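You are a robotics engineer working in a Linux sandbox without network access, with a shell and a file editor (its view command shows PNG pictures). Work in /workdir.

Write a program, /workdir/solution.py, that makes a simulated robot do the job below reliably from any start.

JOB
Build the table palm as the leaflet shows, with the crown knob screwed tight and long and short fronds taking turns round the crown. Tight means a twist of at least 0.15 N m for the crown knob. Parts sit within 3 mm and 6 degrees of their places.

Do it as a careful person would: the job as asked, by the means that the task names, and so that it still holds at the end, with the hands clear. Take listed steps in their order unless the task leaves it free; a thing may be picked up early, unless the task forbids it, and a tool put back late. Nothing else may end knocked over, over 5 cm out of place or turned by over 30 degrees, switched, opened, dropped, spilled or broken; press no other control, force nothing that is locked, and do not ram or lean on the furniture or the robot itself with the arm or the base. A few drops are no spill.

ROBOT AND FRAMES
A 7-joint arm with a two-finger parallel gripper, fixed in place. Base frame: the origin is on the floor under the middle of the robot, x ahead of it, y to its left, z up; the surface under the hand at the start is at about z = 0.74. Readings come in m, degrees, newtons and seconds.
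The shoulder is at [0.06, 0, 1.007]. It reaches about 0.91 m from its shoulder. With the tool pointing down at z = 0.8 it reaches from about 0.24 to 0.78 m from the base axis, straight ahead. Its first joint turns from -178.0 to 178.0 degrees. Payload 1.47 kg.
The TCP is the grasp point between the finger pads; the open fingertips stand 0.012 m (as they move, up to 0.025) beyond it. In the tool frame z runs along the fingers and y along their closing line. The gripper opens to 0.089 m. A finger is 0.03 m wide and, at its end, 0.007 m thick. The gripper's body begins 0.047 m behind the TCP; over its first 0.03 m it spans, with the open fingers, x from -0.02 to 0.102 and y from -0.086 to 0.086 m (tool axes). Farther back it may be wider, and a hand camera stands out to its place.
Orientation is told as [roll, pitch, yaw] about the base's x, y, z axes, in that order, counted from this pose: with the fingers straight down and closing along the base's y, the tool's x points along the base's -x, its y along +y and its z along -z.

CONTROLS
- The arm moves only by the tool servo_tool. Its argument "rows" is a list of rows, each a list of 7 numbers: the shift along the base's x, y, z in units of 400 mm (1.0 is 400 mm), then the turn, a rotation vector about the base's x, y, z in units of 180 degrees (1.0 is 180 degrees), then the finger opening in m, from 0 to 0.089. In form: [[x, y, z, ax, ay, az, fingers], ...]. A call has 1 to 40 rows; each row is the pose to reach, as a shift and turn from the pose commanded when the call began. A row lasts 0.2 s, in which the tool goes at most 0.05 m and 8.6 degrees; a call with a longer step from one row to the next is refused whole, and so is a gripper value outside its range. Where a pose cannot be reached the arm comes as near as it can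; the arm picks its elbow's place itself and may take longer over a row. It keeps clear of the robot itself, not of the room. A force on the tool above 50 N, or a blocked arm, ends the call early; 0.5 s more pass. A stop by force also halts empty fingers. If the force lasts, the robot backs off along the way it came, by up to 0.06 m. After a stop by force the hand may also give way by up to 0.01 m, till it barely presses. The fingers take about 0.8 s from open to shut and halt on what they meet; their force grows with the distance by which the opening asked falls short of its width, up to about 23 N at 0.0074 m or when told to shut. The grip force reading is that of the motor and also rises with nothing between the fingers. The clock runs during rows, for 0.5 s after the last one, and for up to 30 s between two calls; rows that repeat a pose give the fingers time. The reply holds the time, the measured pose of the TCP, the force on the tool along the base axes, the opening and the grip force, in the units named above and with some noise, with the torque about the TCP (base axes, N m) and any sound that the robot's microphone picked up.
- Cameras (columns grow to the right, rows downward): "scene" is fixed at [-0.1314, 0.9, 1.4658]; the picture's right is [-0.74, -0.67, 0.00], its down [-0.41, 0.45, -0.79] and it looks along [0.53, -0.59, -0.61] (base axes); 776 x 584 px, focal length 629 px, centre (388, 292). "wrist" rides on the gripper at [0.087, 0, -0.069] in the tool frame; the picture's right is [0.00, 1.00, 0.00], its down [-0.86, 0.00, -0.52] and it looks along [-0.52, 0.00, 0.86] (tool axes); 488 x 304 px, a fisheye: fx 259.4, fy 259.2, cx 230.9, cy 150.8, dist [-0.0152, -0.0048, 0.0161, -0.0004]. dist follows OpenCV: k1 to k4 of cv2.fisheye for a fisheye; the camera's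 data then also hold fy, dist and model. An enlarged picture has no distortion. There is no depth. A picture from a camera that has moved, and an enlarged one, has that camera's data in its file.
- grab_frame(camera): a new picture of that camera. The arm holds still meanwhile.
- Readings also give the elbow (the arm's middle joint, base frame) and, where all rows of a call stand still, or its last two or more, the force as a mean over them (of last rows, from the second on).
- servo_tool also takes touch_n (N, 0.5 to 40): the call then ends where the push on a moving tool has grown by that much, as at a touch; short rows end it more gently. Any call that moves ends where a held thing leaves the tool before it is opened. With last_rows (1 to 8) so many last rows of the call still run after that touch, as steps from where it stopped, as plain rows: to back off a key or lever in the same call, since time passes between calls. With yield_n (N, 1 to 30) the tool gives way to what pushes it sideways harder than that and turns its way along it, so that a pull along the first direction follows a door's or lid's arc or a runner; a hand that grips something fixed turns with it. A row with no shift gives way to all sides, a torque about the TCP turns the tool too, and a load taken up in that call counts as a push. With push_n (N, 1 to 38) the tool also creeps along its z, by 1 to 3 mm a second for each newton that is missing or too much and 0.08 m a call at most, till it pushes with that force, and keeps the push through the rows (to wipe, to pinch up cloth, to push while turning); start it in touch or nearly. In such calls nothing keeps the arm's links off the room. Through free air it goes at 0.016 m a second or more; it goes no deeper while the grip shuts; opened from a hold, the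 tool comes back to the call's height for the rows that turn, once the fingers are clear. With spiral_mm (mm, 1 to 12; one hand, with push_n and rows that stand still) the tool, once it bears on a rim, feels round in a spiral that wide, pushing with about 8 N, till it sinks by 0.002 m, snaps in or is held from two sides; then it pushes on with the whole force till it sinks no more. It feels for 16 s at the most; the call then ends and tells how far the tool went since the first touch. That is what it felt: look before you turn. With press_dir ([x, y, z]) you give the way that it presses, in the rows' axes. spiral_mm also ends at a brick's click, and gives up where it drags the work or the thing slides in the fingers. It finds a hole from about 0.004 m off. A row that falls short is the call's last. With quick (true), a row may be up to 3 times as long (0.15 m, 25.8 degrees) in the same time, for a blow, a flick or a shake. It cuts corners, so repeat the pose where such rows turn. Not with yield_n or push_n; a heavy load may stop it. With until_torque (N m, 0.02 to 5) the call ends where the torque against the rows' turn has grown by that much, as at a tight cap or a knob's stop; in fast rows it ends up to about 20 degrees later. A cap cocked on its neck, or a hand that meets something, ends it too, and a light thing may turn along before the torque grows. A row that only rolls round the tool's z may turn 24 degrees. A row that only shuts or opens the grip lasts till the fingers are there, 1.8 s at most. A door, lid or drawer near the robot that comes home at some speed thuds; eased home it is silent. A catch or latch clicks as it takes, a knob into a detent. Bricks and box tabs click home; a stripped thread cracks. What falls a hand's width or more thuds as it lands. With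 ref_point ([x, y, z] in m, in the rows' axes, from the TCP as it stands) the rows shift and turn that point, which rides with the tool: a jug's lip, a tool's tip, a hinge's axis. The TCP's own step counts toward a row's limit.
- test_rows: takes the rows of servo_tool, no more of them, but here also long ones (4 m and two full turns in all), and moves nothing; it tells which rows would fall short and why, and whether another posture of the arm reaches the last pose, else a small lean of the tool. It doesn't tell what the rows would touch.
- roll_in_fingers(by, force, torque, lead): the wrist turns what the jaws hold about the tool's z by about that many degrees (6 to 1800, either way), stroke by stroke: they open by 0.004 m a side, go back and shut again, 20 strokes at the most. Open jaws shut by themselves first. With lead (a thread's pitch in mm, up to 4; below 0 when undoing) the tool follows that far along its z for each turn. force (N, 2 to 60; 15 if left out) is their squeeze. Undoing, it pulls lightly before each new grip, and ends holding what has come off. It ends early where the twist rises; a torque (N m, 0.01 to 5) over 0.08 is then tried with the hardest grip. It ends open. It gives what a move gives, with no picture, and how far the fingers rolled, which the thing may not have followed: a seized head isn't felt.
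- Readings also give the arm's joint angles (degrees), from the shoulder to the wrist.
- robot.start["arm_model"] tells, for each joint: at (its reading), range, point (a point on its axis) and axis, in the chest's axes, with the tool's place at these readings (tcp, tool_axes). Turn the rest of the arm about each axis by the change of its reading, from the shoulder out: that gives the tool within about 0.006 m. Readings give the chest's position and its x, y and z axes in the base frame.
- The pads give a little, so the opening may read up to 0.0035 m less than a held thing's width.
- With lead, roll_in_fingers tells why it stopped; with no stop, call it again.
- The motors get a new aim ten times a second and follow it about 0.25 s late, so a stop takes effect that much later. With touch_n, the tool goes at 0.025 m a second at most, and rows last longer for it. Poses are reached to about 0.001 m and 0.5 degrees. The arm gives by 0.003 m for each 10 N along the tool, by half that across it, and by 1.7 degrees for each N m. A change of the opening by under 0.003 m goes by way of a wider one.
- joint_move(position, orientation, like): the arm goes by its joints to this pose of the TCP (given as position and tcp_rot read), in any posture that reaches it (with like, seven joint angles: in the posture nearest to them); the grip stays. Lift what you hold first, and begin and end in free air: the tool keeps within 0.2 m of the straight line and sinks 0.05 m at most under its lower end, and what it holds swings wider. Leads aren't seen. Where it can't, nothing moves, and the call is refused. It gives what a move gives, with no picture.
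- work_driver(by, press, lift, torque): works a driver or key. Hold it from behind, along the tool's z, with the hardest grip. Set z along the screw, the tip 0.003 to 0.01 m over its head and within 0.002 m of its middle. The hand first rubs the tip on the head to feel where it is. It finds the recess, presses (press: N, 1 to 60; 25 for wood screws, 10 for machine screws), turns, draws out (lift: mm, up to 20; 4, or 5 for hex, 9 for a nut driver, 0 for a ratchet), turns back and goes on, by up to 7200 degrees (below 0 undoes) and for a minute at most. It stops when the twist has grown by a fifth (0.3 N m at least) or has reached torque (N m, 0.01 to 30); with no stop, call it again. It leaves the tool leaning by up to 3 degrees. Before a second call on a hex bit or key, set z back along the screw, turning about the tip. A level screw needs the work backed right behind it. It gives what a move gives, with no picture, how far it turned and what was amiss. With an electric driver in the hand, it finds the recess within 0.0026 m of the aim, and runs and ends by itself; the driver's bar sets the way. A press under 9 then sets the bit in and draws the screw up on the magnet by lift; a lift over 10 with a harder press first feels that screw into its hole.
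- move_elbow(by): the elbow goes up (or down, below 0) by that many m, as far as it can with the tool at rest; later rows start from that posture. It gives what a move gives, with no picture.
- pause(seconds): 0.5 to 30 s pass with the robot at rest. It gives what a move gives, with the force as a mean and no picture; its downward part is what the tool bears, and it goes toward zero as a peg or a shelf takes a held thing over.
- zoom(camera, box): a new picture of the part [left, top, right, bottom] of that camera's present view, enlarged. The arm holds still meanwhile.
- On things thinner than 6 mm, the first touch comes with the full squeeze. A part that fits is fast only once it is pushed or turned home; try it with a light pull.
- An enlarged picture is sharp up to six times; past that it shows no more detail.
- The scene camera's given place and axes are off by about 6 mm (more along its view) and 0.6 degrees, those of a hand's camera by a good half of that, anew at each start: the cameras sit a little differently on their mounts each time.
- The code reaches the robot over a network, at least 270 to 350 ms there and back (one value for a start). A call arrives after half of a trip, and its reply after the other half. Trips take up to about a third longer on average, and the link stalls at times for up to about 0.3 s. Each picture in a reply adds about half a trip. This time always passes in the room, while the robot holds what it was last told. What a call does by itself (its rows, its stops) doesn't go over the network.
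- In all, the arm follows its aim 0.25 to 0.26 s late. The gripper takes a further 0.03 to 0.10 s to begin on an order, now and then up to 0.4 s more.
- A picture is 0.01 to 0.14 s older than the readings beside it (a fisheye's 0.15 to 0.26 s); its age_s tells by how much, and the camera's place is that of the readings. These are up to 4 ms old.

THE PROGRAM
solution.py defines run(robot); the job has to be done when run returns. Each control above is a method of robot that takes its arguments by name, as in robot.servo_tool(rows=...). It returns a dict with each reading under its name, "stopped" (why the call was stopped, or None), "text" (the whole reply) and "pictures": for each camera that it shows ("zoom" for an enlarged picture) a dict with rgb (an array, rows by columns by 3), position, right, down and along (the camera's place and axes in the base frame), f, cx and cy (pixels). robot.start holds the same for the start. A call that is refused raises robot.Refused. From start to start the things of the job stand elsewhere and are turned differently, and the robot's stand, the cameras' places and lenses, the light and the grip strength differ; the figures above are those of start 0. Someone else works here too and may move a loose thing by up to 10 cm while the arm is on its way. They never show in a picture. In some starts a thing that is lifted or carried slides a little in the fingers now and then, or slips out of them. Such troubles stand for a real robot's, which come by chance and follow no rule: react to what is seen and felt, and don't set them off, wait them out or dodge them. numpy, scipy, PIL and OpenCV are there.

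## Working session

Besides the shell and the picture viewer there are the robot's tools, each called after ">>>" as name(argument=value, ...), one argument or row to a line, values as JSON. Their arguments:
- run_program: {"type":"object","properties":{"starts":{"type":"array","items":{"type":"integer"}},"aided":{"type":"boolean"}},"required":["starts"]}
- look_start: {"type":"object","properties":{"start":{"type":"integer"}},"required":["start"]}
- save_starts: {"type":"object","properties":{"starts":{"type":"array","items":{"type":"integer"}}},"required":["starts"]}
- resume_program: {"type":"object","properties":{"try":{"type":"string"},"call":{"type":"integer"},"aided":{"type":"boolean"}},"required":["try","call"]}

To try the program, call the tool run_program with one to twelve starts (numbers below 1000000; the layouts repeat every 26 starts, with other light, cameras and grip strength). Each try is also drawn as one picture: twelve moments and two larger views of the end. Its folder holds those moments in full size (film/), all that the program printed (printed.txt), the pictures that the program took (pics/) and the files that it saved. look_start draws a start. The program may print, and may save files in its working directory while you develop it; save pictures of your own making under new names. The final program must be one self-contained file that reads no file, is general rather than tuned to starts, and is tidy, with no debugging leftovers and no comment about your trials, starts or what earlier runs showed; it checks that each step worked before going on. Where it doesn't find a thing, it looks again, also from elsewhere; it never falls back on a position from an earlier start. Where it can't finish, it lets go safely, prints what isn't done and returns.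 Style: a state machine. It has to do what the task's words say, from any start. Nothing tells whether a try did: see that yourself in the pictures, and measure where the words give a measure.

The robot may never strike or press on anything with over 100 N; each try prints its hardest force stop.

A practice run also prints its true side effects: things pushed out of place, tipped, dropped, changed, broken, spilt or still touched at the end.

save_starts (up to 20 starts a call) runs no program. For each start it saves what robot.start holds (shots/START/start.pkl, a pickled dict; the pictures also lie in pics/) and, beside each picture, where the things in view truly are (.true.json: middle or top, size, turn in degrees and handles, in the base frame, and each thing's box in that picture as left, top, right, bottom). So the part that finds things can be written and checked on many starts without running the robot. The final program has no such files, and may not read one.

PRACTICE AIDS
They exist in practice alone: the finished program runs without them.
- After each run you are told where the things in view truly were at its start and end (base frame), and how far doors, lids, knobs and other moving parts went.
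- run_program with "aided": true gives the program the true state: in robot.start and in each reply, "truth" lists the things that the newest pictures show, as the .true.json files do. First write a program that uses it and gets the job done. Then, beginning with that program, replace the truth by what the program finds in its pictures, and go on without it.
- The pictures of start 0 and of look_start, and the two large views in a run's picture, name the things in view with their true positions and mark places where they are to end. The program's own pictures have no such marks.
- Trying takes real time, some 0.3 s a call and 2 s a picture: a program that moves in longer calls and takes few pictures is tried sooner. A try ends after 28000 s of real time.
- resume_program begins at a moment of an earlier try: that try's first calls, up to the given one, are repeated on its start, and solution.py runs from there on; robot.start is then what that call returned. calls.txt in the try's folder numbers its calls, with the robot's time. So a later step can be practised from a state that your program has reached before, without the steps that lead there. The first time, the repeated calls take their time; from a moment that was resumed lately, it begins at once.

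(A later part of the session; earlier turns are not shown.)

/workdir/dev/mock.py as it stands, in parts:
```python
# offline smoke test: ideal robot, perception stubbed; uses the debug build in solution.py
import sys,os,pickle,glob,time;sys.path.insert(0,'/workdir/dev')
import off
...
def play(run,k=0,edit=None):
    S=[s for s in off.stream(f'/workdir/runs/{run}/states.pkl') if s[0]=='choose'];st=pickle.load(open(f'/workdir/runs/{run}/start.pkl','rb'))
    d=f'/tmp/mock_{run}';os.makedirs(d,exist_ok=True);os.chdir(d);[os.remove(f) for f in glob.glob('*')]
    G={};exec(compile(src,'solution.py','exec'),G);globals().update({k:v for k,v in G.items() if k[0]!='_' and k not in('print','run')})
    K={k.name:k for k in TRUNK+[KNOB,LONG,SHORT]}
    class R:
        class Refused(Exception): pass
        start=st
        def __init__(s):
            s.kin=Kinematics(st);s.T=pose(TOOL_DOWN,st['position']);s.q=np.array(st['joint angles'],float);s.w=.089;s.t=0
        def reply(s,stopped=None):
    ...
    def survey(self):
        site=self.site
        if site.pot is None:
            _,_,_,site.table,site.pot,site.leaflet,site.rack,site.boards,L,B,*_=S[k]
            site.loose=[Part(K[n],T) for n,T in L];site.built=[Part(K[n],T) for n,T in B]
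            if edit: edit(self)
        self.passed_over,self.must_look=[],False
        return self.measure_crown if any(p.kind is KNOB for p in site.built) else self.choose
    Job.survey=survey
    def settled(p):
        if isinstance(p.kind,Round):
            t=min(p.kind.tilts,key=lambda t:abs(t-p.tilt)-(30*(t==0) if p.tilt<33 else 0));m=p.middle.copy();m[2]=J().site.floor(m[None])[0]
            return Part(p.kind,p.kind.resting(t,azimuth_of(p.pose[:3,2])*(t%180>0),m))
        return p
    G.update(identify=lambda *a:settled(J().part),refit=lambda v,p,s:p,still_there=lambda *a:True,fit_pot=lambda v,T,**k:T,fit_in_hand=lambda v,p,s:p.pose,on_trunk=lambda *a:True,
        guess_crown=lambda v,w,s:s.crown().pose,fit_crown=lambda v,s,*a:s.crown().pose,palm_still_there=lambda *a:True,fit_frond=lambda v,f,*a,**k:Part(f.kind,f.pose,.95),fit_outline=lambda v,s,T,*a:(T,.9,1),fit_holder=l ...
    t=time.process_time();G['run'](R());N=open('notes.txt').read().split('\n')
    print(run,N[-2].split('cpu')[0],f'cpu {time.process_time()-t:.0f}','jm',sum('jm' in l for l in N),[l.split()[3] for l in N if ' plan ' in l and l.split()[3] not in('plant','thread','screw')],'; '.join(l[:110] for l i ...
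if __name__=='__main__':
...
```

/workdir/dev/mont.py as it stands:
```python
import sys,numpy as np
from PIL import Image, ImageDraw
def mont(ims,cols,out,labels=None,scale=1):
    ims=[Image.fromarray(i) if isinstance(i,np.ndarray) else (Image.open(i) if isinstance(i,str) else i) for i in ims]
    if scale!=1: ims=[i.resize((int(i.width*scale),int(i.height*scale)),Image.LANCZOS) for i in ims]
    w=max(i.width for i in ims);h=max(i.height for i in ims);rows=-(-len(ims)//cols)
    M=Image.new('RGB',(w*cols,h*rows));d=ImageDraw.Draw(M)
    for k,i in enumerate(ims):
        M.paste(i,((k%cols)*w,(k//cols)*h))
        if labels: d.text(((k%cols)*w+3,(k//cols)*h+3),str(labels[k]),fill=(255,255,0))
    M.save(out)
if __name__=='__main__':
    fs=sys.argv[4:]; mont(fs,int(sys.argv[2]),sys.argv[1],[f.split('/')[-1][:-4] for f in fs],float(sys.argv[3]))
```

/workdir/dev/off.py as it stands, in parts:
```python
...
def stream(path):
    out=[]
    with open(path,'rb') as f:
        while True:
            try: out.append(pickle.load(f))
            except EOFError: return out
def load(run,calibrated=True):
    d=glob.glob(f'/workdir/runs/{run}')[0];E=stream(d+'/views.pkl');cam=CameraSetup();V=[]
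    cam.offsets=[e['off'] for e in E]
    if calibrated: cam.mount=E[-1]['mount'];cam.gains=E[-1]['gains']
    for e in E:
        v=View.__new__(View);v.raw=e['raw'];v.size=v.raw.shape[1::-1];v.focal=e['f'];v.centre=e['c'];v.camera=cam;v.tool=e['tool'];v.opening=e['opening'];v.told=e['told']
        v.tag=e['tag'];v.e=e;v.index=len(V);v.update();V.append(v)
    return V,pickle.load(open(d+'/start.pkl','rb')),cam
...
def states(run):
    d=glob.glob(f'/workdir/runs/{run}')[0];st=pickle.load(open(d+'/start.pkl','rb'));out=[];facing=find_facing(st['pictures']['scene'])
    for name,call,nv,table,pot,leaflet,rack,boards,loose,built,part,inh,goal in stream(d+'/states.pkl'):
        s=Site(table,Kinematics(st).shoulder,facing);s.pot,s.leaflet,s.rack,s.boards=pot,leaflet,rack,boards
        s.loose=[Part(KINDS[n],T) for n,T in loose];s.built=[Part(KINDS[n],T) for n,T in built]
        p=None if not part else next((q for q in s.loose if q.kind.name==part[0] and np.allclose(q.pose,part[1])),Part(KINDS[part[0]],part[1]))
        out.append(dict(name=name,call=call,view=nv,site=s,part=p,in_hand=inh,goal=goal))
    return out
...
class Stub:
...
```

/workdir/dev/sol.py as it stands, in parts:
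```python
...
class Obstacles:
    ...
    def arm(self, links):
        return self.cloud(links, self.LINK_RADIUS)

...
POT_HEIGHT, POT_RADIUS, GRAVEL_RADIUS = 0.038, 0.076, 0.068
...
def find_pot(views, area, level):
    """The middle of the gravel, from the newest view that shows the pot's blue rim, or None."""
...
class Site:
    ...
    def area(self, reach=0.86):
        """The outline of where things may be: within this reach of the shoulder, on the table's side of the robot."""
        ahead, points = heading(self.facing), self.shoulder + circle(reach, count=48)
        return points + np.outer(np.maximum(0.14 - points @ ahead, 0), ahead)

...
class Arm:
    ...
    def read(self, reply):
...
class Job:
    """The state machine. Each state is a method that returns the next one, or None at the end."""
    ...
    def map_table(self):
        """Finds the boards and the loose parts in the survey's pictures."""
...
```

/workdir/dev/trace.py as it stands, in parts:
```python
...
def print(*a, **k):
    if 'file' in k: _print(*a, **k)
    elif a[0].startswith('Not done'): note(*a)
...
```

```bash
cd /workdir && cat src/g_plan.py
```

```text
# ---------------------------------------------------------------- choosing how to hold a part and where to put it

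RELEASE = 0.008


class Hold:
    """A way to hold a part: the tool's pose in the part's frame, and the part's width between the fingers."""

    def __init__(self, rotation, contact, aside, depth, width, cost, about=0):
        """The contact lies aside of the pads' middle line and by depth within the fingertips.

        A round part is held alike from all sides: about tells from which, and its goals are meant for the plain hold.
        """
        self.plain = pose(rotation, contact + rotation @ [-aside, 0, depth - finger_tip(width)])
        self.grasp = pose(spin(about * Z)) @ self.plain
        self.pivot, self.width, self.cost = contact, width, cost

    def as_held(self, in_hand):
        """This hold with the part as it really sits in the hand."""
        hold = copy.copy(self)
        hold.grasp, hold.plain = inverse(in_hand), self.plain @ inverse(in_hand @ self.grasp)
        return hold


def leaning(tilt):
    """The tool leaning from straight down, with the camera on its upper side for a tilt above 0."""
    return frame(heading(0, tilt - 90), heading(0, tilt))


@functools.lru_cache(None)
def upright_holds(kind):
    """Across a round part that stands on the table, from above or leaning."""
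    holds = []
    for azimuth, tilt in itertools.product(range(0, 360, 15), (0, 10, 20, 30, 40, -10, -20)):
        aside = -np.clip(0.0004 * tilt, -0.008, 0.008)
        _, cosine, sine = heading(90, abs(tilt))
        depth = (kind.grip_height - kind.tip_height - (0.015 - abs(aside)) * sine) / cosine
        holds.append(Hold(leaning(tilt), kind.grip_height * Z, aside, depth, kind.width, abs(tilt) / 8, azimuth))
    return holds


@functools.lru_cache(None)
def turning_holds(kind):
    """Across a round part from any direction, so that the wrist can tip it; or on its two faces, to get it out of a corner."""
    contacts = [(kind.grip_height, kind.width, 0)] + [(0.014, 0.034, 3)] * (kind is SECTION)
    holds = [(leaning(tilt), height * Z, aside, depth, width, cost + 300 * (0.014 - depth + abs(aside)))
             for (height, width, cost), tilt, aside, depth in itertools.product(
                 contacts, range(-180, 180, 10), (-0.009, 0, 0.009), (0.005, 0.014))]
    holds += [(frame(side * X, camera * Y), kind.middle, 0, depth, kind.height, 8 - 300 * depth)
              for side, camera, depth in itertools.product((1, -1), (1, -1), (-0.004, 0.002, 0.008))]
    return [Hold(*hold, azimuth) for hold in holds for azimuth in range(0, 360, 15)]


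def sparing(kind, holds):
    """The holds in which the fingers keep off the blade, dearer the closer they come to it."""
    for hold in holds:
        room = min(kind.blade.hand(hold.grasp, hold.width + spare, Planner.APPROACH) for spare in (0, 0.016))
        hold.cost += 6 * max(1 - room / 0.004, 0) ** 2 if room > 0 else np.inf
    return [hold for hold in holds if hold.cost < np.inf]


@functools.lru_cache(None)
def flank_holds(kind):
    """On the two flanks of a frond's stalk, from any side, and best with the camera on the side of the blade."""
    holds, stalk = [], np.linspace(kind.heel, kind.neck, 40)
    places = np.arange(-0.005, 0.027, 0.0035)
    for lean, camera, tips in itertools.product(range(-180, 180, 10), (1, -1), grid(places, [0], places)):
        hold = Hold(frame(heading(0, lean - 90), camera * heading(0, lean)), tips, 0, 0, Frond.THICKNESS, 0.0)
        x, _, z = apply(inverse(hold.grasp), stalk).T
        depth = finger_tip(hold.width) - z
        covered = (np.abs(x) < 0.013) & (depth > 0.001)
        length = covered.mean() * np.linalg.norm(kind.neck - kind.heel)
        if length > 0.012 and 0.004 < depth[covered].mean() < 0.018 and abs(x[covered].mean()) < 0.008:
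            hold.pivot = stalk[covered].mean(0)
            hold.cost = 600 * max(0.022 - length, 0) + 80 * np.linalg.norm(hold.pivot) + 1.5 * (camera < 0)
            holds.append(hold)
    return sparing(kind, holds)


@functools.lru_cache(None)
def edge_holds(kind):
    """On the back and the belly of a frond's stalk, for a frond that lies on its side."""
    holds, along = [], unit(kind.neck - kind.heel)
    for side, camera, lean, share, aside, depth in itertools.product(
            (1, -1), (1, -1), range(0, 61, 10), (0.35, 0.5, 0.65), (-0.008, -0.004, 0, 0.004, 0.008), (0.002, 0.005, 0.008)):
        _, cosine, sine = heading(90, lean)
        rotation = frame(-cosine * side * Y - sine * along, camera * (cosine * along - sine * side * Y))
        holds.append(Hold(rotation, kind.heel + share * (kind.neck - kind.heel), aside, depth, Frond.BREADTH,
                          8 + 500 * (0.008 - depth) + 200 * abs(aside) + 3 * (camera < 0)))
    return sparing(kind, holds)


def levelling(frond):
    """The least roll of a frond about its stalk after which fingers that shut level meet two sides of the stalk squarely."""
    kind = frond.kind
    along = unit(kind.neck - kind.heel)
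    roll = np.degrees(np.arctan2(frond.pose[2, 1], frond.pose[2, :3] @ np.cross(along, Y)))
    return nudged(np.eye(4), np.r_[0, 0, 0, (90 * round(roll / 90) - roll) * along], kind.heel)


def parked(holder, yaw):
    """A frond as it stands in this holder."""
    return holder @ pose(spin(yaw * Z), (Frond.TAB - HOLDER_HEIGHT) * Z)


def on_tip(kind, place, yaw, pitch):
    """A frond with the tip of its blade on this place."""
    turn = spin(yaw * Z) @ spin(pitch * Y)
    return pose(turn, place - (turn @ kind.tip) * [1, 1, 0] - (kind.blade_cloud @ turn[2]).min() * Z)


def laying_down(kind, hold, goal, shares, press=0.0):
    """Tool poses that swing a frond from the tip of its blade down onto its belly, while it turns between the pads."""
    start, on_pads = goal @ hold.grasp, apply(inverse(hold.grasp), hold.pivot)
    yaw, pitch = azimuth_of(goal[:3, 1]) - 90, np.degrees(np.arctan2(-goal[2, 0], goal[2, 2]))
    tip = apply(goal, kind.tip) * [1, 1, 0] + apply(goal, kind.blade_cloud)[:, 2].min() * Z
    rising = unit(np.cross(start[:3, 2], -Z)) * max(angle_between(start[:3, 2], -Z) - 25, 0)
    path = []
    for share in shares:
        pivot = apply(on_tip(kind, tip, yaw, pitch + share * (kind.belly_pitch + 5 - pitch)), hold.pivot)
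        turn = spin(share ** 1.5 * rising) @ start[:3, :3]
        path.append(pose(turn, pivot + press * unit(tip - pivot) - turn @ on_pads))
    return path


def backed(tool, distance):
    return shifted(tool, -distance * tool[:3, 2])


def tightness(room):
    """The cost of having only so much room."""
    return np.inf if room < 0 else 12 * max(1 - room / 0.008, 0) ** 2 + 2 * max(1 - room / 0.025, 0)


class Plan:
    """How to pick a part up, how it turns as the fingers shut, and the pose to bring it to."""

    def __init__(self, hold, opening, twist, goal, cost):
        self.hold, self.opening, self.twist, self.goal, self.cost = hold, opening, twist, goal, cost


class Planner:
    """Finds the holds that leave the hand most room, both where a part lies and where it is to go."""
    APPROACH, DROP = 0.055, 0.007

    def __init__(self, arm, site, part, failed=(), twist=np.eye(4), holds=None):
        self.arm, self.site, self.part, self.holds = arm, site, part, holds
        self.twist, self.lying = twist, part.pose @ twist
        self.failed = [tool for tool in failed if gap(tool, part.pose)[0] < 0.1]
        self.obstacles = site.obstacles(without=part)

    def effort(self, *tools):
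        """The cost of the arm's postures for these tool poses."""
        model, cost = self.arm.joints_model, 0.0
        for tool in tools:
            joints = model.posture(tool)
            room = self.arm.elbow_room(self.obstacles, joints)
            if room < 0.005:
                return np.inf
            cost = max(cost, 12 * model.strain(joints) ** 2 + abs(joints[6]) / 120 + abs(joints[2]) / 15 + tightness(room / 4))
        return cost

    def effort_to_pick(self, hold):
        tool = self.lying @ hold.grasp
        lifted = shifted(tool, self.APPROACH * Z)
        return self.effort(tool, backed(tool, self.APPROACH), lifted) + tightness(self.obstacles.hand(lifted, hold.width))

    def picks(self):
        """The holds that the hand has room for where the part lies, with cost and opening, the cheapest first."""
        around, picks = self.obstacles.within(self.part.middle, 0.3), []
        for hold in self.holds or self.usual_holds():
            tool = self.lying @ hold.grasp
            if tool[2, 2] > -0.3 or (self.holds and abs(tool[2, 1]) > 0.55):
                continue
            cost = hold.cost + 20 * abs(tool[2, 1]) * bool(self.holds) + 10 * sum(gap(tool, other)[0] < 0.015 and gap(tool, other)[1] < 25 for other in self.failed)
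            wide = tightness(around.hand(tool, hold.width + 0.016, self.APPROACH))
            narrow = np.inf if wide < 3 else 3 + tightness(around.hand(tool, hold.width + 0.009, self.APPROACH))
            if min(wide, narrow) < np.inf:
                picks.append((cost + min(wide, narrow), hold.width + (0.016 if wide <= narrow else 0.009), hold))
        return sorted(picks, key=lambda pick: pick[0])

    def usual_holds(self):
        kind = self.part.kind
        if isinstance(kind, Frond):
            return flank_holds(kind) if abs(self.lying[2, 1]) < 0.7 else edge_holds(kind)
        return upright_holds(kind)

    def best(self, goals, picks=None, limit=np.inf, steepest=72, onward=lambda hold, goal: []):
        """The cheapest plan that brings the part to one of the goals, or None. onward gives the tool's poses from there on."""
        def crowding(around, tools):
            cost = 0.0
            for tool, spare in itertools.product(tools, (RELEASE, 0)):
                if cost < np.inf:
                    cost = max(cost, tightness(around.hand(tool, hold.width + spare, self.APPROACH)))
            return cost

        surroundings = [self.obstacles.within(goal[:3, 3], 0.28) for goal in goals]
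        best, tried, downs = None, 0, np.reshape([-goal[2, :3] for goal in goals], (-1, 3))
        for cost, opening, hold in self.picks if picks is None else picks:
            if cost >= limit or tried > 400:
                break
            ends = [(crowding(surroundings[k], [goals[k] @ hold.plain]), goals[k], surroundings[k])
                    for k in np.flatnonzero(downs @ hold.plain[:3, 2] > np.cos(np.radians(steepest)))]
            ends = sorted((end for end in ends if cost + end[0] < limit), key=lambda end: end[0])
            if not ends:
                continue
            cost += self.effort_to_pick(hold) if self.arm.load is None else 0
            tried += 1
            for extra, goal, around in ends:
                if cost + extra < limit - 1:
                    end, later = goal @ hold.plain, onward(hold, goal)
                    total = cost + max(extra, crowding(around, later)) + self.effort(end, shifted(end, 0.05 * Z), *later)
                    tried += 1
                    if total < limit:
                        best, limit = Plan(hold, opening, self.twist, end @ inverse(hold.grasp), total), total
        return best

    def can_pick(self):
        return any(cost + self.effort_to_pick(hold) < 28 for cost, _, hold in self.picks[:25])

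    def on_rod(self, height):
        return [pose(spin(yaw * Z), [*self.site.pot[:2, 3], height]) for yaw in range(0, 360, 30)]

    def to_thread(self):
        return self.best(self.on_rod(self.site.pot[2, 3] + Site.ROD_LENGTH))

    def to_screw(self):
        straight = [pick for pick in self.picks if pick[2].grasp[2, 2] < -0.999]
        return self.best(self.on_rod(self.site.pot[2, 3] + Site.ROD_LENGTH), straight)

    def to_plant(self):
        return self.best(self.site.free_slots(self.part.kind), limit=55,
                         onward=lambda hold, goal: [shifted(goal @ hold.grasp, 0.03 * Z)])

    def to_park(self):
        """Into an empty holder, from where the frond can be taken in another hold."""
        taken = [self.site.holder_of(part) for part in self.site.loose]
        goals = [parked(holder, yaw) for holder in self.site.holders() for yaw in (0, 180)
                 if not any(other is not None and gap(other, holder)[0] < 0.01 for other in taken)
                 and not (self.part.cornered and self.site.from_palm(holder[:3, 3]) < 0.1)]
        blade = self.part.kind.blade_cloud
        return self.best([goal for goal in goals if self.obstacles.cloud(apply(goal, blade)) > 0.006])

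    def free_places(self, radius, count):
        """The places on the table, in easy reach, that have most room round them."""
        shoulder = self.site.shoulder * [1, 1, 0]
        places = np.array([shoulder + r * heading(self.site.facing + bearing)
                           for r in np.arange(0.3, 0.65, 0.02) for bearing in range(-70, 71, 2)])
        places[:, 2] = self.site.floor(places)
        level = np.array([np.ptp(self.site.floor(place + circle(radius, count=16))) == 0 for place in places])
        standing = self.obstacles.points[self.obstacles.points[:, 2] > self.site.table + BOARD_HEIGHT + 0.002]
        room = np.minimum(cKDTree(standing[:, :2]).query(places[:, :2])[0], 1.5 * self.site.inside(places))
        if isinstance(self.part.kind, Frond):
            room = np.minimum(room, self.site.from_palm(places))
        score = np.minimum(room, radius + 0.07) - 0.04 * ~level - 0.03 * np.linalg.norm(places - self.part.middle, axis=1)
        chosen = []
        for place in places[np.argsort(-score)]:
            if len(chosen) < count and all(np.linalg.norm(place - other) > 0.06 for other in chosen):
                chosen.append(place)
        return chosen

    def may_lie(self, T):
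        """Whether the part would lie there on one level, well on the table and clear of all else."""
        points = apply(T, self.part.kind.cloud)
        return (np.ptp(self.site.floor(points)) == 0 and self.site.inside(points).min() > 0.01
                and self.obstacles.cloud(points + 0.025 * Z) > 0.015)

    def to_turn_over(self):
        """Onto the tip of its blade at a free place, best leaning a little to the side of its belly."""
        kind = self.part.kind
        tips = [(place + 0.06 * heading(yaw), yaw) for place in self.free_places(0.07, 4) for yaw in range(0, 360, 30)]
        tips = [tip for tip in tips if self.may_lie(on_tip(kind, *tip, kind.belly_pitch))][:24]
        x, _, z = kind.tip - (kind.heel + kind.neck) / 2
        for lean, limit in ((-14, 18), (-4, 24), (6, 35), (16, np.inf)):
            goals = [on_tip(kind, *tip, 90 + np.degrees(np.arctan2(z, x)) + lean) for tip in tips]
            plan = self.best(goals, self.picks[:150], limit, 88, lambda hold, goal: laying_down(kind, hold, goal, (0.5, 1)))
            if plan is not None:
                return plan
        return None

    def to_stand(self, picks=None):
        """A round part to a free place, so nearly upright that it settles so; else onto its side, as a first step."""
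        kind, places = self.part.kind, self.free_places(0.04, 3)
        most = 15 if kind.width < 1.5 * kind.height else 30
        steps = [((0,), 18, 62), ((15, -15), 22, 62), ((0, most, -most), np.inf, 72)]
        if self.part.tilt > 150 or not self.part.moved:
            steps += [((kind.tilts[1], -kind.tilts[1]), limit, steepest) for limit, steepest in ((22, 62), (np.inf, 72))]
        for tilts, limit, steepest in steps:
            goals = [kind.resting(tilt, azimuth_of(place - self.site.shoulder) + turn, place + self.DROP * Z)
                     for place, tilt, turn in itertools.product(places, tilts, range(0, 360, 45))]
            plan = self.best(goals, picks, limit, steepest)
            if plan is not None:
                return plan
        return None

    def to_move(self, picks=None):
        """To a free place, a frond with its tab towards the robot: best as it lies, or on its belly if it stood."""
        kind = self.part.kind
        if isinstance(kind, Round):
            return self.to_stand(picks)
        places = self.free_places(kind.reach, 4)
        best = spin(kind.belly_pitch * Y) if self.lying[2, 2] > 0.9 else self.lying[:3, :3]
        for lying, drop in [(best, 0)] + [(rest[:3, :3], self.DROP) for rest in kind.rests[:-1] if picks]:
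            goals = []
            for place, turn in itertools.product(places, range(-60, 61, 30)):
                goal = pose(spin((azimuth_of(place - self.site.shoulder) + turn - azimuth_of(lying[:, 0])) * Z) @ lying)
                lowest = apply(goal, kind.points)[:, 2].min()
                goals.append(shifted(goal, place - apply(goal, kind.middle) * [1, 1, 0] + (drop - lowest) * Z))
            plan = self.best([goal for goal in goals if self.may_lie(goal)], picks)
            if plan is not None:
                return plan
        return None

    def way_up(self, tool, width):
        """The level shift after which the part is lifted without catching under anything."""
        def cost(aside):
            path = np.vstack([np.linspace(0, aside, 8), aside + np.linspace(0, 0.06 * Z, 15)]) + 0.004 * Z
            near = self.obstacles.tree.query(np.vstack([cloud + shift for shift in path]), distance_upper_bound=0.004)[0]
            return np.isfinite(near).sum() + 200 * np.linalg.norm(aside)

        cloud = self.part.cloud
        asides = [distance * heading(azimuth) for distance in (0.015, 0.03, 0.05) for azimuth in range(0, 360, 30)]
        return min([np.zeros(3)] + [aside for aside in asides if all(
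            self.obstacles.hand(shifted(tool, share * aside + 0.004 * Z), width, self.APPROACH) > 0.002 for share in (0.5, 1))], key=cost)
```

```bash
cd /workdir && export OMP_NUM_THREADS=1 && cat > /tmp/ms.py <<'EOF'
import sys;sys.path.insert(0,'/workdir/dev')
s=open('/workdir/dev/mock.py').read()
s=s.replace("    Job.survey=survey\n","    Job.PATIENCE=5\n    G['find_pot']=lambda v,*a:(G['note']('!! stops',len(v)),None)[1]\n")
s=s.replace("S=[s for s in off.stream(f'/workdir/runs/{run}/states.pkl') if s[0]=='choose'];","").replace("/tmp/mock_{run}","/tmp/mocks_{run}").replace("l[:110]","l[:70]").replace("if '!!' in l or","if ('!!' in l and 'Lost' not in l) or")
exec(compile(s,'ms','exec'))
EOF
timeout 500 python /tmp/ms.py 026_start14 026_start17 026_start21 026_start15; cat /tmp/m22.txt
```

```text
026_start14 [242 v63] END 0 298  cpu 2 jm 41 [] [45 v11] !! stops 11; [82 v21] !! stops 10; [125 v32] !! stops 11; [167 v43] !! stops 11; [200 v52] !! stops 9; [242 v63] !! stops 11; [242 v63] Not done: trunk foot, trunk section, trunk section, trunk se
026_start17 [244 v63] END 0 300  cpu 2 jm 42 [] [47 v11] !! stops 11; [84 v21] !! stops 10; [127 v32] !! stops 11; [169 v43] !! stops 11; [202 v52] !! stops 9; [244 v63] !! stops 11; [244 v63] Not done: trunk foot, trunk section, trunk section, trunk se
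026_start21 [244 v63] END 0 300  cpu 2 jm 42 [] [47 v11] !! stops 11; [84 v21] !! stops 10; [127 v32] !! stops 11; [169 v43] !! stops 11; [202 v52] !! stops 9; [244 v63] !! stops 11; [244 v63] Not done: trunk foot, trunk section, trunk section, trunk se
026_start15 [259 v66] END 0 324  cpu 2 jm 46 [] [44 v11] !! stops 11; [87 v22] !! stops 11; [130 v33] !! stops 11; [172 v44] !! stops 11; [216 v55] !! stops 11; [259 v66] !! stops 11; [259 v66] Not done: trunk foot, trunk section, trunk section, trunk se
```

```bash
cd /workdir && export OMP_NUM_THREADS=1 && ls runs/*/views.pkl | tail -8; cat > /tmp/mt.py <<'EOF'
import sys;sys.path.insert(0,'/workdir/dev')
from off import *
run=sys.argv[1]
V,st,cam=load(run)
S=states(run)
s=[x for x in S if x['name']=='map_table'][0]
s1=[x for x in S if x['name']=='choose'][0]
j=Job(Stub(st));j.site=s['site'];j.arm.camera=cam;j.views=[v for v in V[:s['view']] if v.tag=='survey']
print(len(j.views),j.site.facing)
t=time.process_time()
print(find_pot(j.views,j.site.area(),j.site.table+POT_HEIGHT)[:3,3], j.site.pot[:3,3])
j.map_table();print('cpu',time.process_time()-t)
print(j.site.leaflet[:3,3],s1['site'].leaflet[:3,3],j.site.rack[:3,3],s1['site'].rack[:3,3],[(T[:3,3],z) for T,z in j.site.boards],[(T[:3,3],z) for T,z in s1['site'].boards])
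for p in j.site.loose: print(p.kind.name,round(p.quality,2),p.middle, min(np.linalg.norm(p.middle-q.middle) for q in s1['site'].loose))
EOF
python /tmp/mt.py 019_start78; cat /tmp/m22.txt; free -m
```

```text
runs/019_start82/views.pkl
runs/019_start83/views.pkl
runs/019_start84/views.pkl
runs/019_start85/views.pkl
runs/019_start86/views.pkl
runs/019_start87/views.pkl
runs/019_start88/views.pkl
runs/019_start89/views.pkl
11 -2.0
[0.568  0.1783 0.7787] [0.5677 0.1744 0.7787]
cpu 15.792276193000001
[0.6459 0.5106 0.7407] [0.646  0.508  0.7407] [ 0.4137 -0.0757  0.7487] [ 0.4136 -0.0757  0.7487] [(array([ 0.4137, -0.0757,  0.7487]), (0.3, 0.26)), (array([0.3757, 0.4552, 0.7487]), (0.18, 0.3))] [(array([ 0.4136, -0.0757,  0.7487]), (0.3, 0.26)), (array([0.3757, 0.4553, 0.7487]), (0.18, 0.3))]
trunk foot 1.0 [0.3618 0.4222 0.7618] 5.667675023132813e-05
coconut ring 0.96 [0.3835 0.2056 0.75  ] 0.00013688341927354063
crown 1.0 [0.2756 0.4343 0.754 ] 0.0013270774459131429
trunk section 0.99 [0.4461 0.3459 0.759 ] 0.0012352278948040585
trunk section 0.96 [0.5572 0.3845 0.7544] 0.0006414729952240499
trunk section 0.95 [0.319  0.3296 0.762 ] 0.00022003714765226972
crown knob 0.9 [0.5121 0.5206 0.7567] 0.00046431158787625215
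trunk section 0.84 [0.2459 0.5964 0.7558] 0.004747573994839046
short frond 0.93 [ 0.3309 -0.0395  0.7948] 0.00028413946037348286
short frond 0.94 [ 0.4676 -0.1106  0.7946] 7.763081672100986e-05
short frond 0.92 [0.2923 0.1411 0.7498] 3.403001667344702e-05
long frond 0.93 [ 0.5021 -0.3137  0.7685] 1.9527596532331183e-05
long frond 0.91 [ 0.3374 -0.1699  0.7756] 0.00013066798914468535
long frond 0.92 [ 0.34   -0.1048  0.7756] 0.0001195899915602616
long frond 0.92 [0.3452 0.0241 0.7749] 5.558093627124948e-05
short frond 0.91 [ 0.4113 -0.3099  0.7516] 0.00016732372903001898
               total        used        free      shared  buff/cache   available
Mem:            3984         442        3123          13         644        3542
Swap:              0           0           0
```

```bash
cd /workdir && sleep 45; cat /tmp/m22.txt; tail -3 /tmp/mock_026_start22/notes.txt; df -h /workdir | tail -1
```

```text
026_start22 [754 v132] END 16 1179  cpu 53 jm 77 ['park', 'set_down', 'park', 'park'] [510 v93] !! links inspect -0.007 [ -34.  -35.   12.  128.   15.   90. -104.]; [596 v108] !! links inspect_holder -0.003 [-27. -30.  21. 161. -18.  40.  80.]
[752 v132] >> finish short frond t 1174
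[754 v132]    jm
[754 v132] END 16 1179 cpu 55
/dev/vda        252G  3.0G   79G   4% /
```

>>> run_program(
  starts=[23,24,25,40,43,47,48,69],
)

```text
start 23: the program ran to its end; ended at 2089 s after 1252 calls; force stops 0; side effects: palm frond5 on the floor; picture: runs/027_start23/film.png
truly, at the start (base frame, m): weighted palm pot middle [0.388, 0.429, 0.851], turned -36.0 degrees; trunk foot middle [0.119, 0.431, 0.753], turned -27.0 degrees; trunk section middle [0.275, 0.704, 0.753], turned 98.0 degrees; trunk section middle [0.447, 0.609, 0.753], turned 102.0 degrees; trunk section middle [0.236, 0.388, 0.753], turned -105.0 degrees; trunk section middle [0.242, 0.486, 0.761], turned 120.0 degrees; coconut ring middle [0.081, 0.685, 0.756], turned -68.0 degrees; slotted crown middle [-0.012, 0.602, 0.756], turned -162.0 degrees; long frond middle [0.416, 0.263, 0.775], turned 45.0 degrees; short frond middle [0.627, 0.081, 0.768], turned 152.0 degrees; long frond middle [0.508, 0.172, 0.775], turned 45.0 degrees; short frond middle [0.453, 0.209, 0.794], turned 45.0 degrees; long frond middle [0.653, 0.226, 0.775], turned 45.0 degrees; short frond middle [0.255, 0.295, 0.75], turned 33.0 degrees; long frond middle [0.79, 0.173, 0.757], turned -4.0 degrees; short frond middle [0.598, 0.263, 0.794], turned 45.0 degrees
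truly, at the end (base frame, m): weighted palm pot middle [0.436, 0.476, 0.851], turned -33.0 degrees; trunk foot middle [0.437, 0.476, 0.791], turned -66.0 degrees; trunk section middle [0.437, 0.476, 0.898], turned 23.0 degrees; trunk section middle [0.437, 0.476, 0.844], turned 138.0 degrees; trunk section middle [0.437, 0.476, 0.817], turned 143.0 degrees; trunk section middle [0.436, 0.476, 0.871], turned 68.0 degrees; coconut ring middle [0.437, 0.476, 0.92], turned 157.0 degrees; slotted crown middle [0.437, 0.476, 0.939], turned 168.0 degrees; long frond middle [0.505, 0.521, 0.96], turned 33.0 degrees; short frond middle [0.369, 0.49, 0.979], turned 168.0 degrees; long frond middle [0.482, 0.407, 0.96], turned -57.0 degrees; short frond middle [0.505, 0.462, 0.979], turned -12.0 degrees; long frond middle [0.392, 0.544, 0.96], turned 123.0 degrees; short frond middle [0.063, 0.229, 0.009], turned -55.0 degrees; long frond middle [0.368, 0.431, 0.96], turned -146.0 degrees; short frond middle [0.449, 0.544, 0.979], turned 79.0 degrees

start 24: the program ran to its end; ended at 1113 s after 621 calls; force stops 0; side effects: none; picture: runs/027_start24/film.png
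truly, at the start (base frame, m): weighted palm pot middle [0.587, -0.399, 0.851], turned 40.0 degrees; trunk foot middle [0.694, -0.046, 0.761], turned -106.0 degrees; trunk section middle [0.807, 0.108, 0.753], turned 37.0 degrees; trunk section middle [0.744, -0.199, 0.753], turned 104.0 degrees; trunk section middle [0.645, 0.014, 0.761], turned 121.0 degrees; trunk section middle [0.53, -0.248, 0.753], turned -117.0 degrees; coconut ring middle [0.892, 0.035, 0.748], turned -100.0 degrees; slotted crown middle [0.46, -0.164, 0.751], turned 117.0 degrees; long frond middle [0.352, -0.213, 0.757], turned -145.0 degrees; short frond middle [0.369, -0.493, 0.794], turned -45.0 degrees; long frond middle [0.233, -0.448, 0.775], turned -45.0 degrees; short frond middle [0.27, -0.394, 0.794], turned -45.0 degrees; long frond middle [0.141, -0.582, 0.757], turned -32.0 degrees; short frond middle [0.406, -0.302, 0.75], turned 53.0 degrees; long frond middle [0.187, -0.494, 0.775], turned -45.0 degrees; short frond middle [0.323, -0.539, 0.794], turned -45.0 degrees
truly, at the end (base frame, m): weighted palm pot middle [0.587, -0.399, 0.851], turned 40.0 degrees; trunk foot middle [0.587, -0.399, 0.791], turned 169.0 degrees; trunk section middle [0.587, -0.399, 0.898], turned 37.0 degrees; trunk section middle [0.586, -0.399, 0.844], turned 107.0 degrees; trunk section middle [0.587, -0.399, 0.871], turned 92.0 degrees; trunk section middle [0.586, -0.4, 0.817], turned -102.0 degrees; coconut ring middle [0.587, -0.399, 0.919], turned -101.0 degrees; slotted crown middle [0.587, -0.399, 0.938], turned -33.0 degrees; long frond middle [0.352, -0.213, 0.757], turned -145.0 degrees; short frond middle [0.369, -0.493, 0.794], turned -45.0 degrees; long frond middle [0.233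, -0.448, 0.775], turned -45.0 degrees; short frond middle [0.27, -0.394, 0.794], turned -45.0 degrees; long frond middle [0.141, -0.582, 0.757], turned -32.0 degrees; short frond middle [0.406, -0.302, 0.75], turned 53.0 degrees; long frond middle [0.187, -0.494, 0.775], turned -45.0 degrees; short frond middle [0.323, -0.539, 0.794], turned -45.0 degrees

start 25: the program ran to its end; ended at 2095 s after 1177 calls; force stops 0; side effects: none; picture: runs/027_start25/film.png
truly, at the start (base frame, m): weighted palm pot middle [0.383, 0.191, 0.851], turned 82.0 degrees; trunk foot middle [0.53, 0.449, 0.753], turned -102.0 degrees; trunk section middle [0.44, 0.422, 0.761], turned 93.0 degrees; trunk section middle [0.535, 0.316, 0.753], turned -62.0 degrees; trunk section middle [0.415, 0.5, 0.761], turned 134.0 degrees; trunk section middle [0.245, 0.118, 0.753], turned -100.0 degrees; coconut ring middle [0.331, 0.663, 0.748], turned 72.0 degrees; slotted crown middle [0.364, 0.411, 0.759], turned 49.0 degrees; long frond middle [0.327, 0.008, 0.775], turned 5.0 degrees; short frond middle [0.46, -0.045, 0.794], turned 5.0 degrees; long frond middle [0.339, -0.122, 0.775], turned 5.0 degrees; short frond middle [0.321, -0.058, 0.794], turned 5.0 degrees; long frond middle [0.515, -0.18, 0.761], turned 178.0 degrees; short frond middle [0.606, 0.147, 0.749], turned -103.0 degrees; long frond middle [0.233, -0.273, 0.768], turned 105.0 degrees; short frond middle [0.466, -0.11, 0.794], turned 5.0 degrees
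truly, at the end (base frame, m): weighted palm pot middle [0.346, 0.13, 0.851], turned 81.0 degrees; trunk foot middle [0.346, 0.13, 0.791], turned -144.0 degrees; trunk section middle [0.346, 0.13, 0.871], turned 90.0 degrees; trunk section middle [0.345, 0.13, 0.844], turned -113.0 degrees; trunk section middle [0.346, 0.13, 0.898], turned 132.0 degrees; trunk section middle [0.345, 0.13, 0.817], turned 65.0 degrees; coconut ring middle [0.345, 0.13, 0.92], turned 9.0 degrees; slotted crown middle [0.346, 0.13, 0.939], turned 46.0 degrees; long frond middle [0.403, 0.189, 0.96], turned 46.0 degrees; short frond middle [0.416, 0.132, 0.979], turned 1.0 degrees; long frond middle [0.287, 0.187, 0.96], turned 136.0 degrees; short frond middle [0.276, 0.128, 0.979], turned -179.0 degrees; long frond middle [0.289, 0.071, 0.96], turned -134.0 degrees; short frond middle [0.347, 0.06, 0.979], turned -89.0 degrees; long frond middle [0.406, 0.073, 0.96], turned -44.0 degrees; short frond middle [0.345, 0.2, 0.979], turned 91.0 degrees

start 40: the program ran to its end; ended at 1509 s after 895 calls; force stops 0; side effects: none; picture: runs/027_start40/film.png
truly, at the start (base frame, m): weighted palm pot middle [0.417, 0.346, 0.851], turned -45.0 degrees; trunk foot middle [0.299, 0.597, 0.753], turned -28.0 degrees; trunk section middle [-0.001, 0.533, 0.756], turned -146.0 degrees; trunk section middle [0.127, 0.732, 0.753], turned 158.0 degrees; trunk section middle [0.27, 0.528, 0.761], turned 50.0 degrees; trunk section middle [0.584, 0.42, 0.753], turned -135.0 degrees; coconut ring middle [0.213, 0.302, 0.748], turned -107.0 degrees; slotted crown middle [0.183, 0.538, 0.759], turned 51.0 degrees; long frond middle [0.497, 0.134, 0.775], turned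 44.0 degrees; short frond middle [0.634, 0.176, 0.794], turned 44.0 degrees; long frond middle [0.588, 0.04, 0.775], turned 44.0 degrees; short frond middle [0.534, 0.078, 0.794], turned 44.0 degrees; long frond middle [0.778, 0.042, 0.761], turned 166.0 degrees; short frond middle [0.4, 0.199, 0.75], turned -128.0 degrees; long frond middle [0.671, -0.054, 0.761], turned 103.0 degrees; short frond middle [0.68, 0.129, 0.794], turned 44.0 degrees
truly, at the end (base frame, m): weighted palm pot middle [0.51, 0.339, 0.851], turned -46.0 degrees; trunk foot middle [0.51, 0.338, 0.791], turned -36.0 degrees; trunk section middle [0.51, 0.338, 0.898], turned 74.0 degrees; trunk section middle [0.51, 0.339, 0.871], turned -153.0 degrees; trunk section middle [0.51, 0.339, 0.844], turned 49.0 degrees; trunk section middle [0.51, 0.338, 0.817], turned -180.0 degrees; coconut ring middle [0.213, 0.302, 0.748], turned -107.0 degrees; slotted crown middle [0.183, 0.538, 0.759], turned 51.0 degrees; long frond middle [0.497, 0.134, 0.775], turned 44.0 degrees; short frond middle [0.634, 0.176, 0.794], turned 44.0 degrees; long frond middle [0.588, 0.04, 0.775], turned 44.0 degrees; short frond middle [0.534, 0.078, 0.794], turned 44.0 degrees; long frond middle [0.778, 0.042, 0.761], turned 166.0 degrees; short frond middle [0.4, 0.199, 0.75], turned -128.0 degrees; long frond middle [0.671, -0.054, 0.761], turned 103.0 degrees; short frond middle [0.68, 0.129, 0.794], turned 44.0 degrees

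start 43: the program ran to its end; ended at 1881 s after 1055 calls; force stops 0; side effects: none; picture: runs/027_start43/film.png
truly, at the start (base frame, m): weighted palm pot middle [0.391, 0.411, 0.851], turned -48.0 degrees; trunk foot middle [0.009, 0.726, 0.753], turned -113.0 degrees; trunk section middle [0.14, 0.774, 0.753], turned -78.0 degrees; trunk section middle [0.068, 0.641, 0.761], turned -56.0 degrees; trunk section middle [0.404, 0.583, 0.753], turned 89.0 degrees; trunk section middle [0.199, 0.356, 0.753], turned 6.0 degrees; coconut ring middle [0.151, 0.527, 0.756], turned 61.0 degrees; slotted crown middle [-0.096, 0.644, 0.751], turned -10.0 degrees; long frond middle [0.392, 0.219, 0.775], turned 45.0 degrees; short frond middle [0.528, 0.263, 0.794], turned 45.0 degrees; long frond middle [0.446, 0.113, 0.761], turned 56.0 degrees; short frond middle [0.737, 0.207, 0.749], turned 76.0 degrees; long frond middle [0.709, 0.117, 0.768], turned 71.0 degrees; short frond middle [0.222, 0.237, 0.74], turned 22.0 degrees; long frond middle [0.598, -0.031, 0.757], turned -5.0 degrees; short frond middle [0.574, 0.217, 0.794], turned 45.0 degrees
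truly, at the end (base frame, m): weighted palm pot middle [0.39, 0.411, 0.851], turned -48.0 degrees; trunk foot middle [0.39, 0.411, 0.791], turned -56.0 degrees; trunk section middle [0.39, 0.411, 0.898], turned 133.0 degrees; trunk section middle [0.39, 0.411, 0.871], turned -83.0 degrees; trunk section middle [0.39, 0.411, 0.817], turned 88.0 degrees; trunk section middle [0.39, 0.411, 0.844], turned -45.0 degrees; coconut ring middle [0.39, 0.411, 0.92], turned 47.0 degrees; slotted crown middle [0.39, 0.411, 0.939], turned -11.0 degrees; long frond middle [0.459, 0.456, 0.96], turned 34.0 degrees; short frond middle [0.322, 0.425, 0.979], turned 169.0 degrees; long frond middle [0.436, 0.342, 0.96], turned -56.0 degrees; short frond middle [0.376, 0.342, 0.979], turned -101.0 degrees; long frond middle [0.322, 0.365, 0.96], turned -146.0 degrees; short frond middle [0.459, 0.396, 0.979], turned -11.0 degrees; long frond middle [0.345, 0.479, 0.96], turned 124.0 degrees; short frond middle [0.405, 0.479, 0.979], turned 79.0 degrees

start 47: the program ran to its end; ended at 1767 s after 1033 calls; force stops 0; side effects: none; picture: runs/027_start47/film.png
truly, at the start (base frame, m): weighted palm pot middle [0.247, 0.356, 0.851], turned 135.0 degrees; trunk foot middle [0.102, 0.45, 0.761], turned 150.0 degrees; trunk section middle [0.004, 0.783, 0.753], turned 163.0 degrees; trunk section middle [0.363, 0.546, 0.753], turned -75.0 degrees; trunk section middle [0.105, 0.768, 0.753], turned -69.0 degrees; trunk section middle [-0.027, 0.508, 0.753], turned -74.0 degrees; coconut ring middle [0.152, 0.549, 0.756], turned 68.0 degrees; slotted crown middle [-0.064, 0.598, 0.757], turned 45.0 degrees; long frond middle [0.362, 0.253, 0.775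], turned 45.0 degrees; short frond middle [0.498, 0.297, 0.794], turned 45.0 degrees; long frond middle [0.454, 0.161, 0.775], turned 45.0 degrees; short frond middle [0.399, 0.198, 0.794], turned 45.0 degrees; long frond middle [0.576, 0.021, 0.757], turned -130.0 degrees; short frond middle [0.453, 0.343, 0.794], turned 45.0 degrees; long frond middle [0.5, 0.115, 0.775], turned 45.0 degrees; short frond middle [0.472, 0.495, 0.749], turned 106.0 degrees
truly, at the end (base frame, m): weighted palm pot middle [0.246, 0.356, 0.851], turned 134.0 degrees; trunk foot middle [0.247, 0.356, 0.791], turned 34.0 degrees; trunk section middle [0.246, 0.355, 0.898], turned 72.0 degrees; trunk section middle [0.247, 0.356, 0.817], turned -146.0 degrees; trunk section middle [0.246, 0.356, 0.871], turned -158.0 degrees; trunk section middle [0.247, 0.355, 0.844], turned -113.0 degrees; coconut ring middle [0.246, 0.355, 0.92], turned 8.0 degrees; slotted crown middle [0.246, 0.355, 0.939], turned -140.0 degrees; long frond middle [0.253, 0.437, 0.96], turned 85.0 degrees; short frond middle [0.299, 0.401, 0.979], turned 40.0 degrees; long frond middle [0.328, 0.348, 0.96], turned -5.0 degrees; short frond middle [0.201, 0.408, 0.979], turned 130.0 degrees; long frond middle [0.24, 0.273, 0.96], turned -94.0 degrees; short frond middle [0.291, 0.302, 0.979], turned -50.0 degrees; long frond middle [0.165, 0.362, 0.96], turned 175.0 degrees; short frond middle [0.193, 0.31, 0.979], turned -140.0 degrees

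start 48: the program ran to its end; ended at 3088 s after 1736 calls; force stops 0; side effects: none; picture: runs/027_start48/film.png
truly, at the start (base frame, m): weighted palm pot middle [0.49, 0.15, 0.851], turned -90.0 degrees; trunk foot middle [0.381, 0.415, 0.761], turned -101.0 degrees; trunk section middle [0.281, 0.257, 0.753], turned 49.0 degrees; trunk section middle [0.443, 0.536, 0.761], turned 121.0 degrees; trunk section middle [0.347, 0.196, 0.753], turned -141.0 degrees; trunk section middle [0.414, 0.335, 0.761], turned -77.0 degrees; coconut ring middle [0.27, 0.394, 0.748], turned 162.0 degrees; slotted crown middle [0.594, 0.46, 0.751], turned 175.0 degrees; long frond middle [0.382, -0.022, 0.775], turned 0.0 degrees; short frond middle [0.509, -0.087, 0.794], turned 0.0 degrees; long frond middle [0.382, -0.152, 0.775], turned 0.0 degrees; short frond middle [0.327, 0.092, 0.749], turned 78.0 degrees; long frond middle [0.595, -0.316, 0.757], turned -25.0 degrees; short frond middle [0.665, 0.091, 0.75], turned 162.0 degrees; long frond middle [0.382, -0.217, 0.775], turned 0.0 degrees; short frond middle [0.358, -0.362, 0.749], turned -161.0 degrees
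truly, at the end (base frame, m): weighted palm pot middle [0.49, 0.15, 0.851], turned -90.0 degrees; trunk foot middle [0.49, 0.15, 0.791], turned -105.0 degrees; trunk section middle [0.49, 0.15, 0.871], turned 25.0 degrees; trunk section middle [0.49, 0.151, 0.898], turned 93.0 degrees; trunk section middle [0.49, 0.15, 0.817], turned -131.0 degrees; trunk section middle [0.49, 0.15, 0.844], turned -90.0 degrees; coconut ring middle [0.49, 0.15, 0.92], turned 133.0 degrees; slotted crown middle [0.49, 0.151, 0.939], turned 160.0 degrees; long frond middle [0.565, 0.185, 0.96], turned 25.0 degrees; short frond middle [0.555, 0.126, 0.979], turned -20.0 degrees; long frond middle [0.524, 0.076, 0.96], turned -66.0 degrees; short frond middle [0.465, 0.086, 0.979], turned -110.0 degrees; long frond middle [0.415, 0.117, 0.96], turned -156.0 degrees; short frond middle [0.892, -0.03, 0.749], turned 26.0 degrees; long frond middle [0.455, 0.225, 0.96], turned 115.0 degrees; short frond middle [0.513, 0.216, 0.979], turned 70.0 degrees

start 69: the program ran to its end; ended at 1819 s after 991 calls; force stops 0; side effects: none; picture: runs/027_start69/film.png
truly, at the start (base frame, m): weighted palm pot middle [0.391, 0.411, 0.851], turned -48.0 degrees; trunk foot middle [0.009, 0.726, 0.753], turned -113.0 degrees; trunk section middle [0.14, 0.774, 0.753], turned -78.0 degrees; trunk section middle [0.068, 0.641, 0.761], turned -56.0 degrees; trunk section middle [0.404, 0.583, 0.753], turned 89.0 degrees; trunk section middle [0.199, 0.356, 0.753], turned 6.0 degrees; coconut ring middle [0.151, 0.527, 0.756], turned 61.0 degrees; slotted crown middle [-0.096, 0.644, 0.751], turned -10.0 degrees; long frond middle [0.392, 0.219, 0.775], turned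 45.0 degrees; short frond middle [0.528, 0.263, 0.794], turned 45.0 degrees; long frond middle [0.446, 0.113, 0.761], turned 56.0 degrees; short frond middle [0.737, 0.207, 0.749], turned 76.0 degrees; long frond middle [0.709, 0.117, 0.768], turned 71.0 degrees; short frond middle [0.222, 0.237, 0.74], turned 22.0 degrees; long frond middle [0.598, -0.031, 0.757], turned -5.0 degrees; short frond middle [0.574, 0.217, 0.794], turned 45.0 degrees
truly, at the end (base frame, m): weighted palm pot middle [0.391, 0.412, 0.851], turned -48.0 degrees; trunk foot middle [0.39, 0.412, 0.791], turned -55.0 degrees; trunk section middle [0.39, 0.412, 0.898], turned 130.0 degrees; trunk section middle [0.391, 0.411, 0.871], turned -83.0 degrees; trunk section middle [0.391, 0.411, 0.817], turned 97.0 degrees; trunk section middle [0.391, 0.411, 0.844], turned -47.0 degrees; coconut ring middle [0.391, 0.411, 0.92], turned 46.0 degrees; slotted crown middle [0.391, 0.412, 0.939], turned -11.0 degrees; long frond middle [0.459, 0.458, 0.96], turned 34.0 degrees; short frond middle [0.322, 0.426, 0.979], turned 169.0 degrees; long frond middle [0.437, 0.344, 0.96], turned -56.0 degrees; short frond middle [0.377, 0.344, 0.979], turned -101.0 degrees; long frond middle [0.322, 0.367, 0.96], turned -146.0 degrees; short frond middle [0.459, 0.398, 0.979], turned -11.0 degrees; long frond middle [0.345, 0.48, 0.96], turned 124.0 degrees; short frond middle [0.404, 0.48, 0.979], turned 79.0 degrees
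```

```bash
cd /workdir; for s in 23 24 25 40 43 47 48 69; do echo "== $s"; grep '!!\|END\|Not done' runs/027_start$s/notes.txt | cut -c1-170; done; ls -la runs/027_start23 | head -20
```

```text
== 23
[80 v19] !! calibrate Lost the pictures of the gravel do not agree
[717 v135] !! lift Lost the part has slipped out of the fingers
[843 v159] !! choose Lost no short frond is in sight and in reach
[898 v173] !! choose Lost no short frond is in sight and in reach
[947 v186] !! choose Lost no short frond is in sight and in reach
[1001 v200] !! choose Lost no short frond is in sight and in reach
[1054 v214] !! choose Lost no short frond is in sight and in reach
[1099 v226] !! choose Lost no short frond is in sight and in reach
[1151 v240] !! choose Lost no short frond is in sight and in reach
[1203 v254] !! choose Lost no short frond is in sight and in reach
[1250 v266] !! choose Lost no short frond is in sight and in reach
[1250 v266] Not done: short frond
[1252 v266] END 15 2088.7 cpu 194
== 24
[95 v21] !! lift Lost the part has slipped out of the fingers
[618 v101] Not done: crown knob, long frond, long frond, long frond, long frond, short frond, short frond, short frond, short frond
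[621 v101] END 7 1112.8 cpu 213
== 25
[534 v83] !! park Trouble the short frond does not sit in the fingers as it should
[539 v84] !! park Trouble the short frond does not sit in the fingers as it should
[1177 v156] END 16 2094.8 cpu 132
== 40
[84 v19] !! calibrate Lost the pictures of the gravel do not agree
[393 v74] !! inspect Lost the crown knob is not where it was
[456 v87] !! inspect Lost the crown knob is not where it was
[517 v100] !! inspect Lost the crown knob is not where it was
[586 v114] !! choose Lost no coconut ring is in sight and in reach
[649 v129] !! choose Lost no coconut ring is in sight and in reach
[705 v142] !! inspect Lost the crown knob is not where it was
[774 v155] !! choose Lost no coconut ring is in sight and in reach
[830 v168] !! inspect Lost the crown knob is not where it was
[894 v183] !! choose Lost no coconut ring is in sight and in reach
[894 v183] Not done: coconut ring, crown, crown knob, long frond, long frond, long frond, long frond, short frond, short frond, short frond, short frond
[895 v183] END 5 1508.6 cpu 318
== 43
[443 v75] !! lift Trouble the short frond has rolled between the fingers
[1055 v153] END 16 1880.6 cpu 128
== 47
[874 v137] !! lift Trouble the short frond has rolled between the fingers
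[911 v142] !! lift Trouble the short frond has rolled between the fingers
[1033 v155] END 16 1766.7 cpu 139
== 48
[383 v64] !! lift Lost the part has slipped out of the fingers
[565 v95] !! set_down Lost the part has slipped out of the fingers
[1111 v168] !! choose Lost no short frond is in sight and in reach
[1191 v186] !! choose Lost no short frond is in sight and in reach
[1271 v204] !! choose Lost no short frond is in sight and in reach
[1350 v222] !! choose Lost no short frond is in sight and in reach
[1429 v240] !! choose Lost no short frond is in sight and in reach
[1507 v258] !! choose Lost no short frond is in sight and in reach
[1588 v276] !! choose Lost no short frond is in sight and in reach
[1660 v294] !! choose Lost no short frond is in sight and in reach
[1735 v312] !! choose Lost no short frond is in sight and in reach
[1735 v312] Not done: short frond
[1736 v312] END 15 3088.3 cpu 499
== 69
[406 v75] !! lift Trouble the short frond has rolled between the fingers
[991 v153] END 16 1819.3 cpu 138
total 190360
drwxr-xr-x   4 agent agent      4096 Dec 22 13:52 .
drwxr-xr-x 121 agent agent      4096 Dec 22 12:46 ..
-rw-r--r--   1 agent agent    302902 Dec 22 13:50 calls.log
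-rw-r--r--   1 agent agent     27969 Jan  1  1970 calls.txt
drwxr-xr-x   2 agent agent      4096 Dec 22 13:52 film
-rw-r--r--   1 agent agent   1609084 Jan  1  1970 film.png
-rw-r--r--   1 agent agent     23315 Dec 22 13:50 notes.txt
drwxr-xr-x   2 agent agent     20480 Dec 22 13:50 pics
-rw-r--r--   1 agent agent         0 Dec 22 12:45 printed.txt
-rw-r--r--   1 agent agent    145025 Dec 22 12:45 solution.py
-rw-r--r--   1 agent agent   1807386 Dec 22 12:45 start.pkl
-rw-r--r--   1 agent agent    609932 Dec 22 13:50 states.pkl
-rw-r--r--   1 agent agent 190343793 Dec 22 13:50 views.pkl
```

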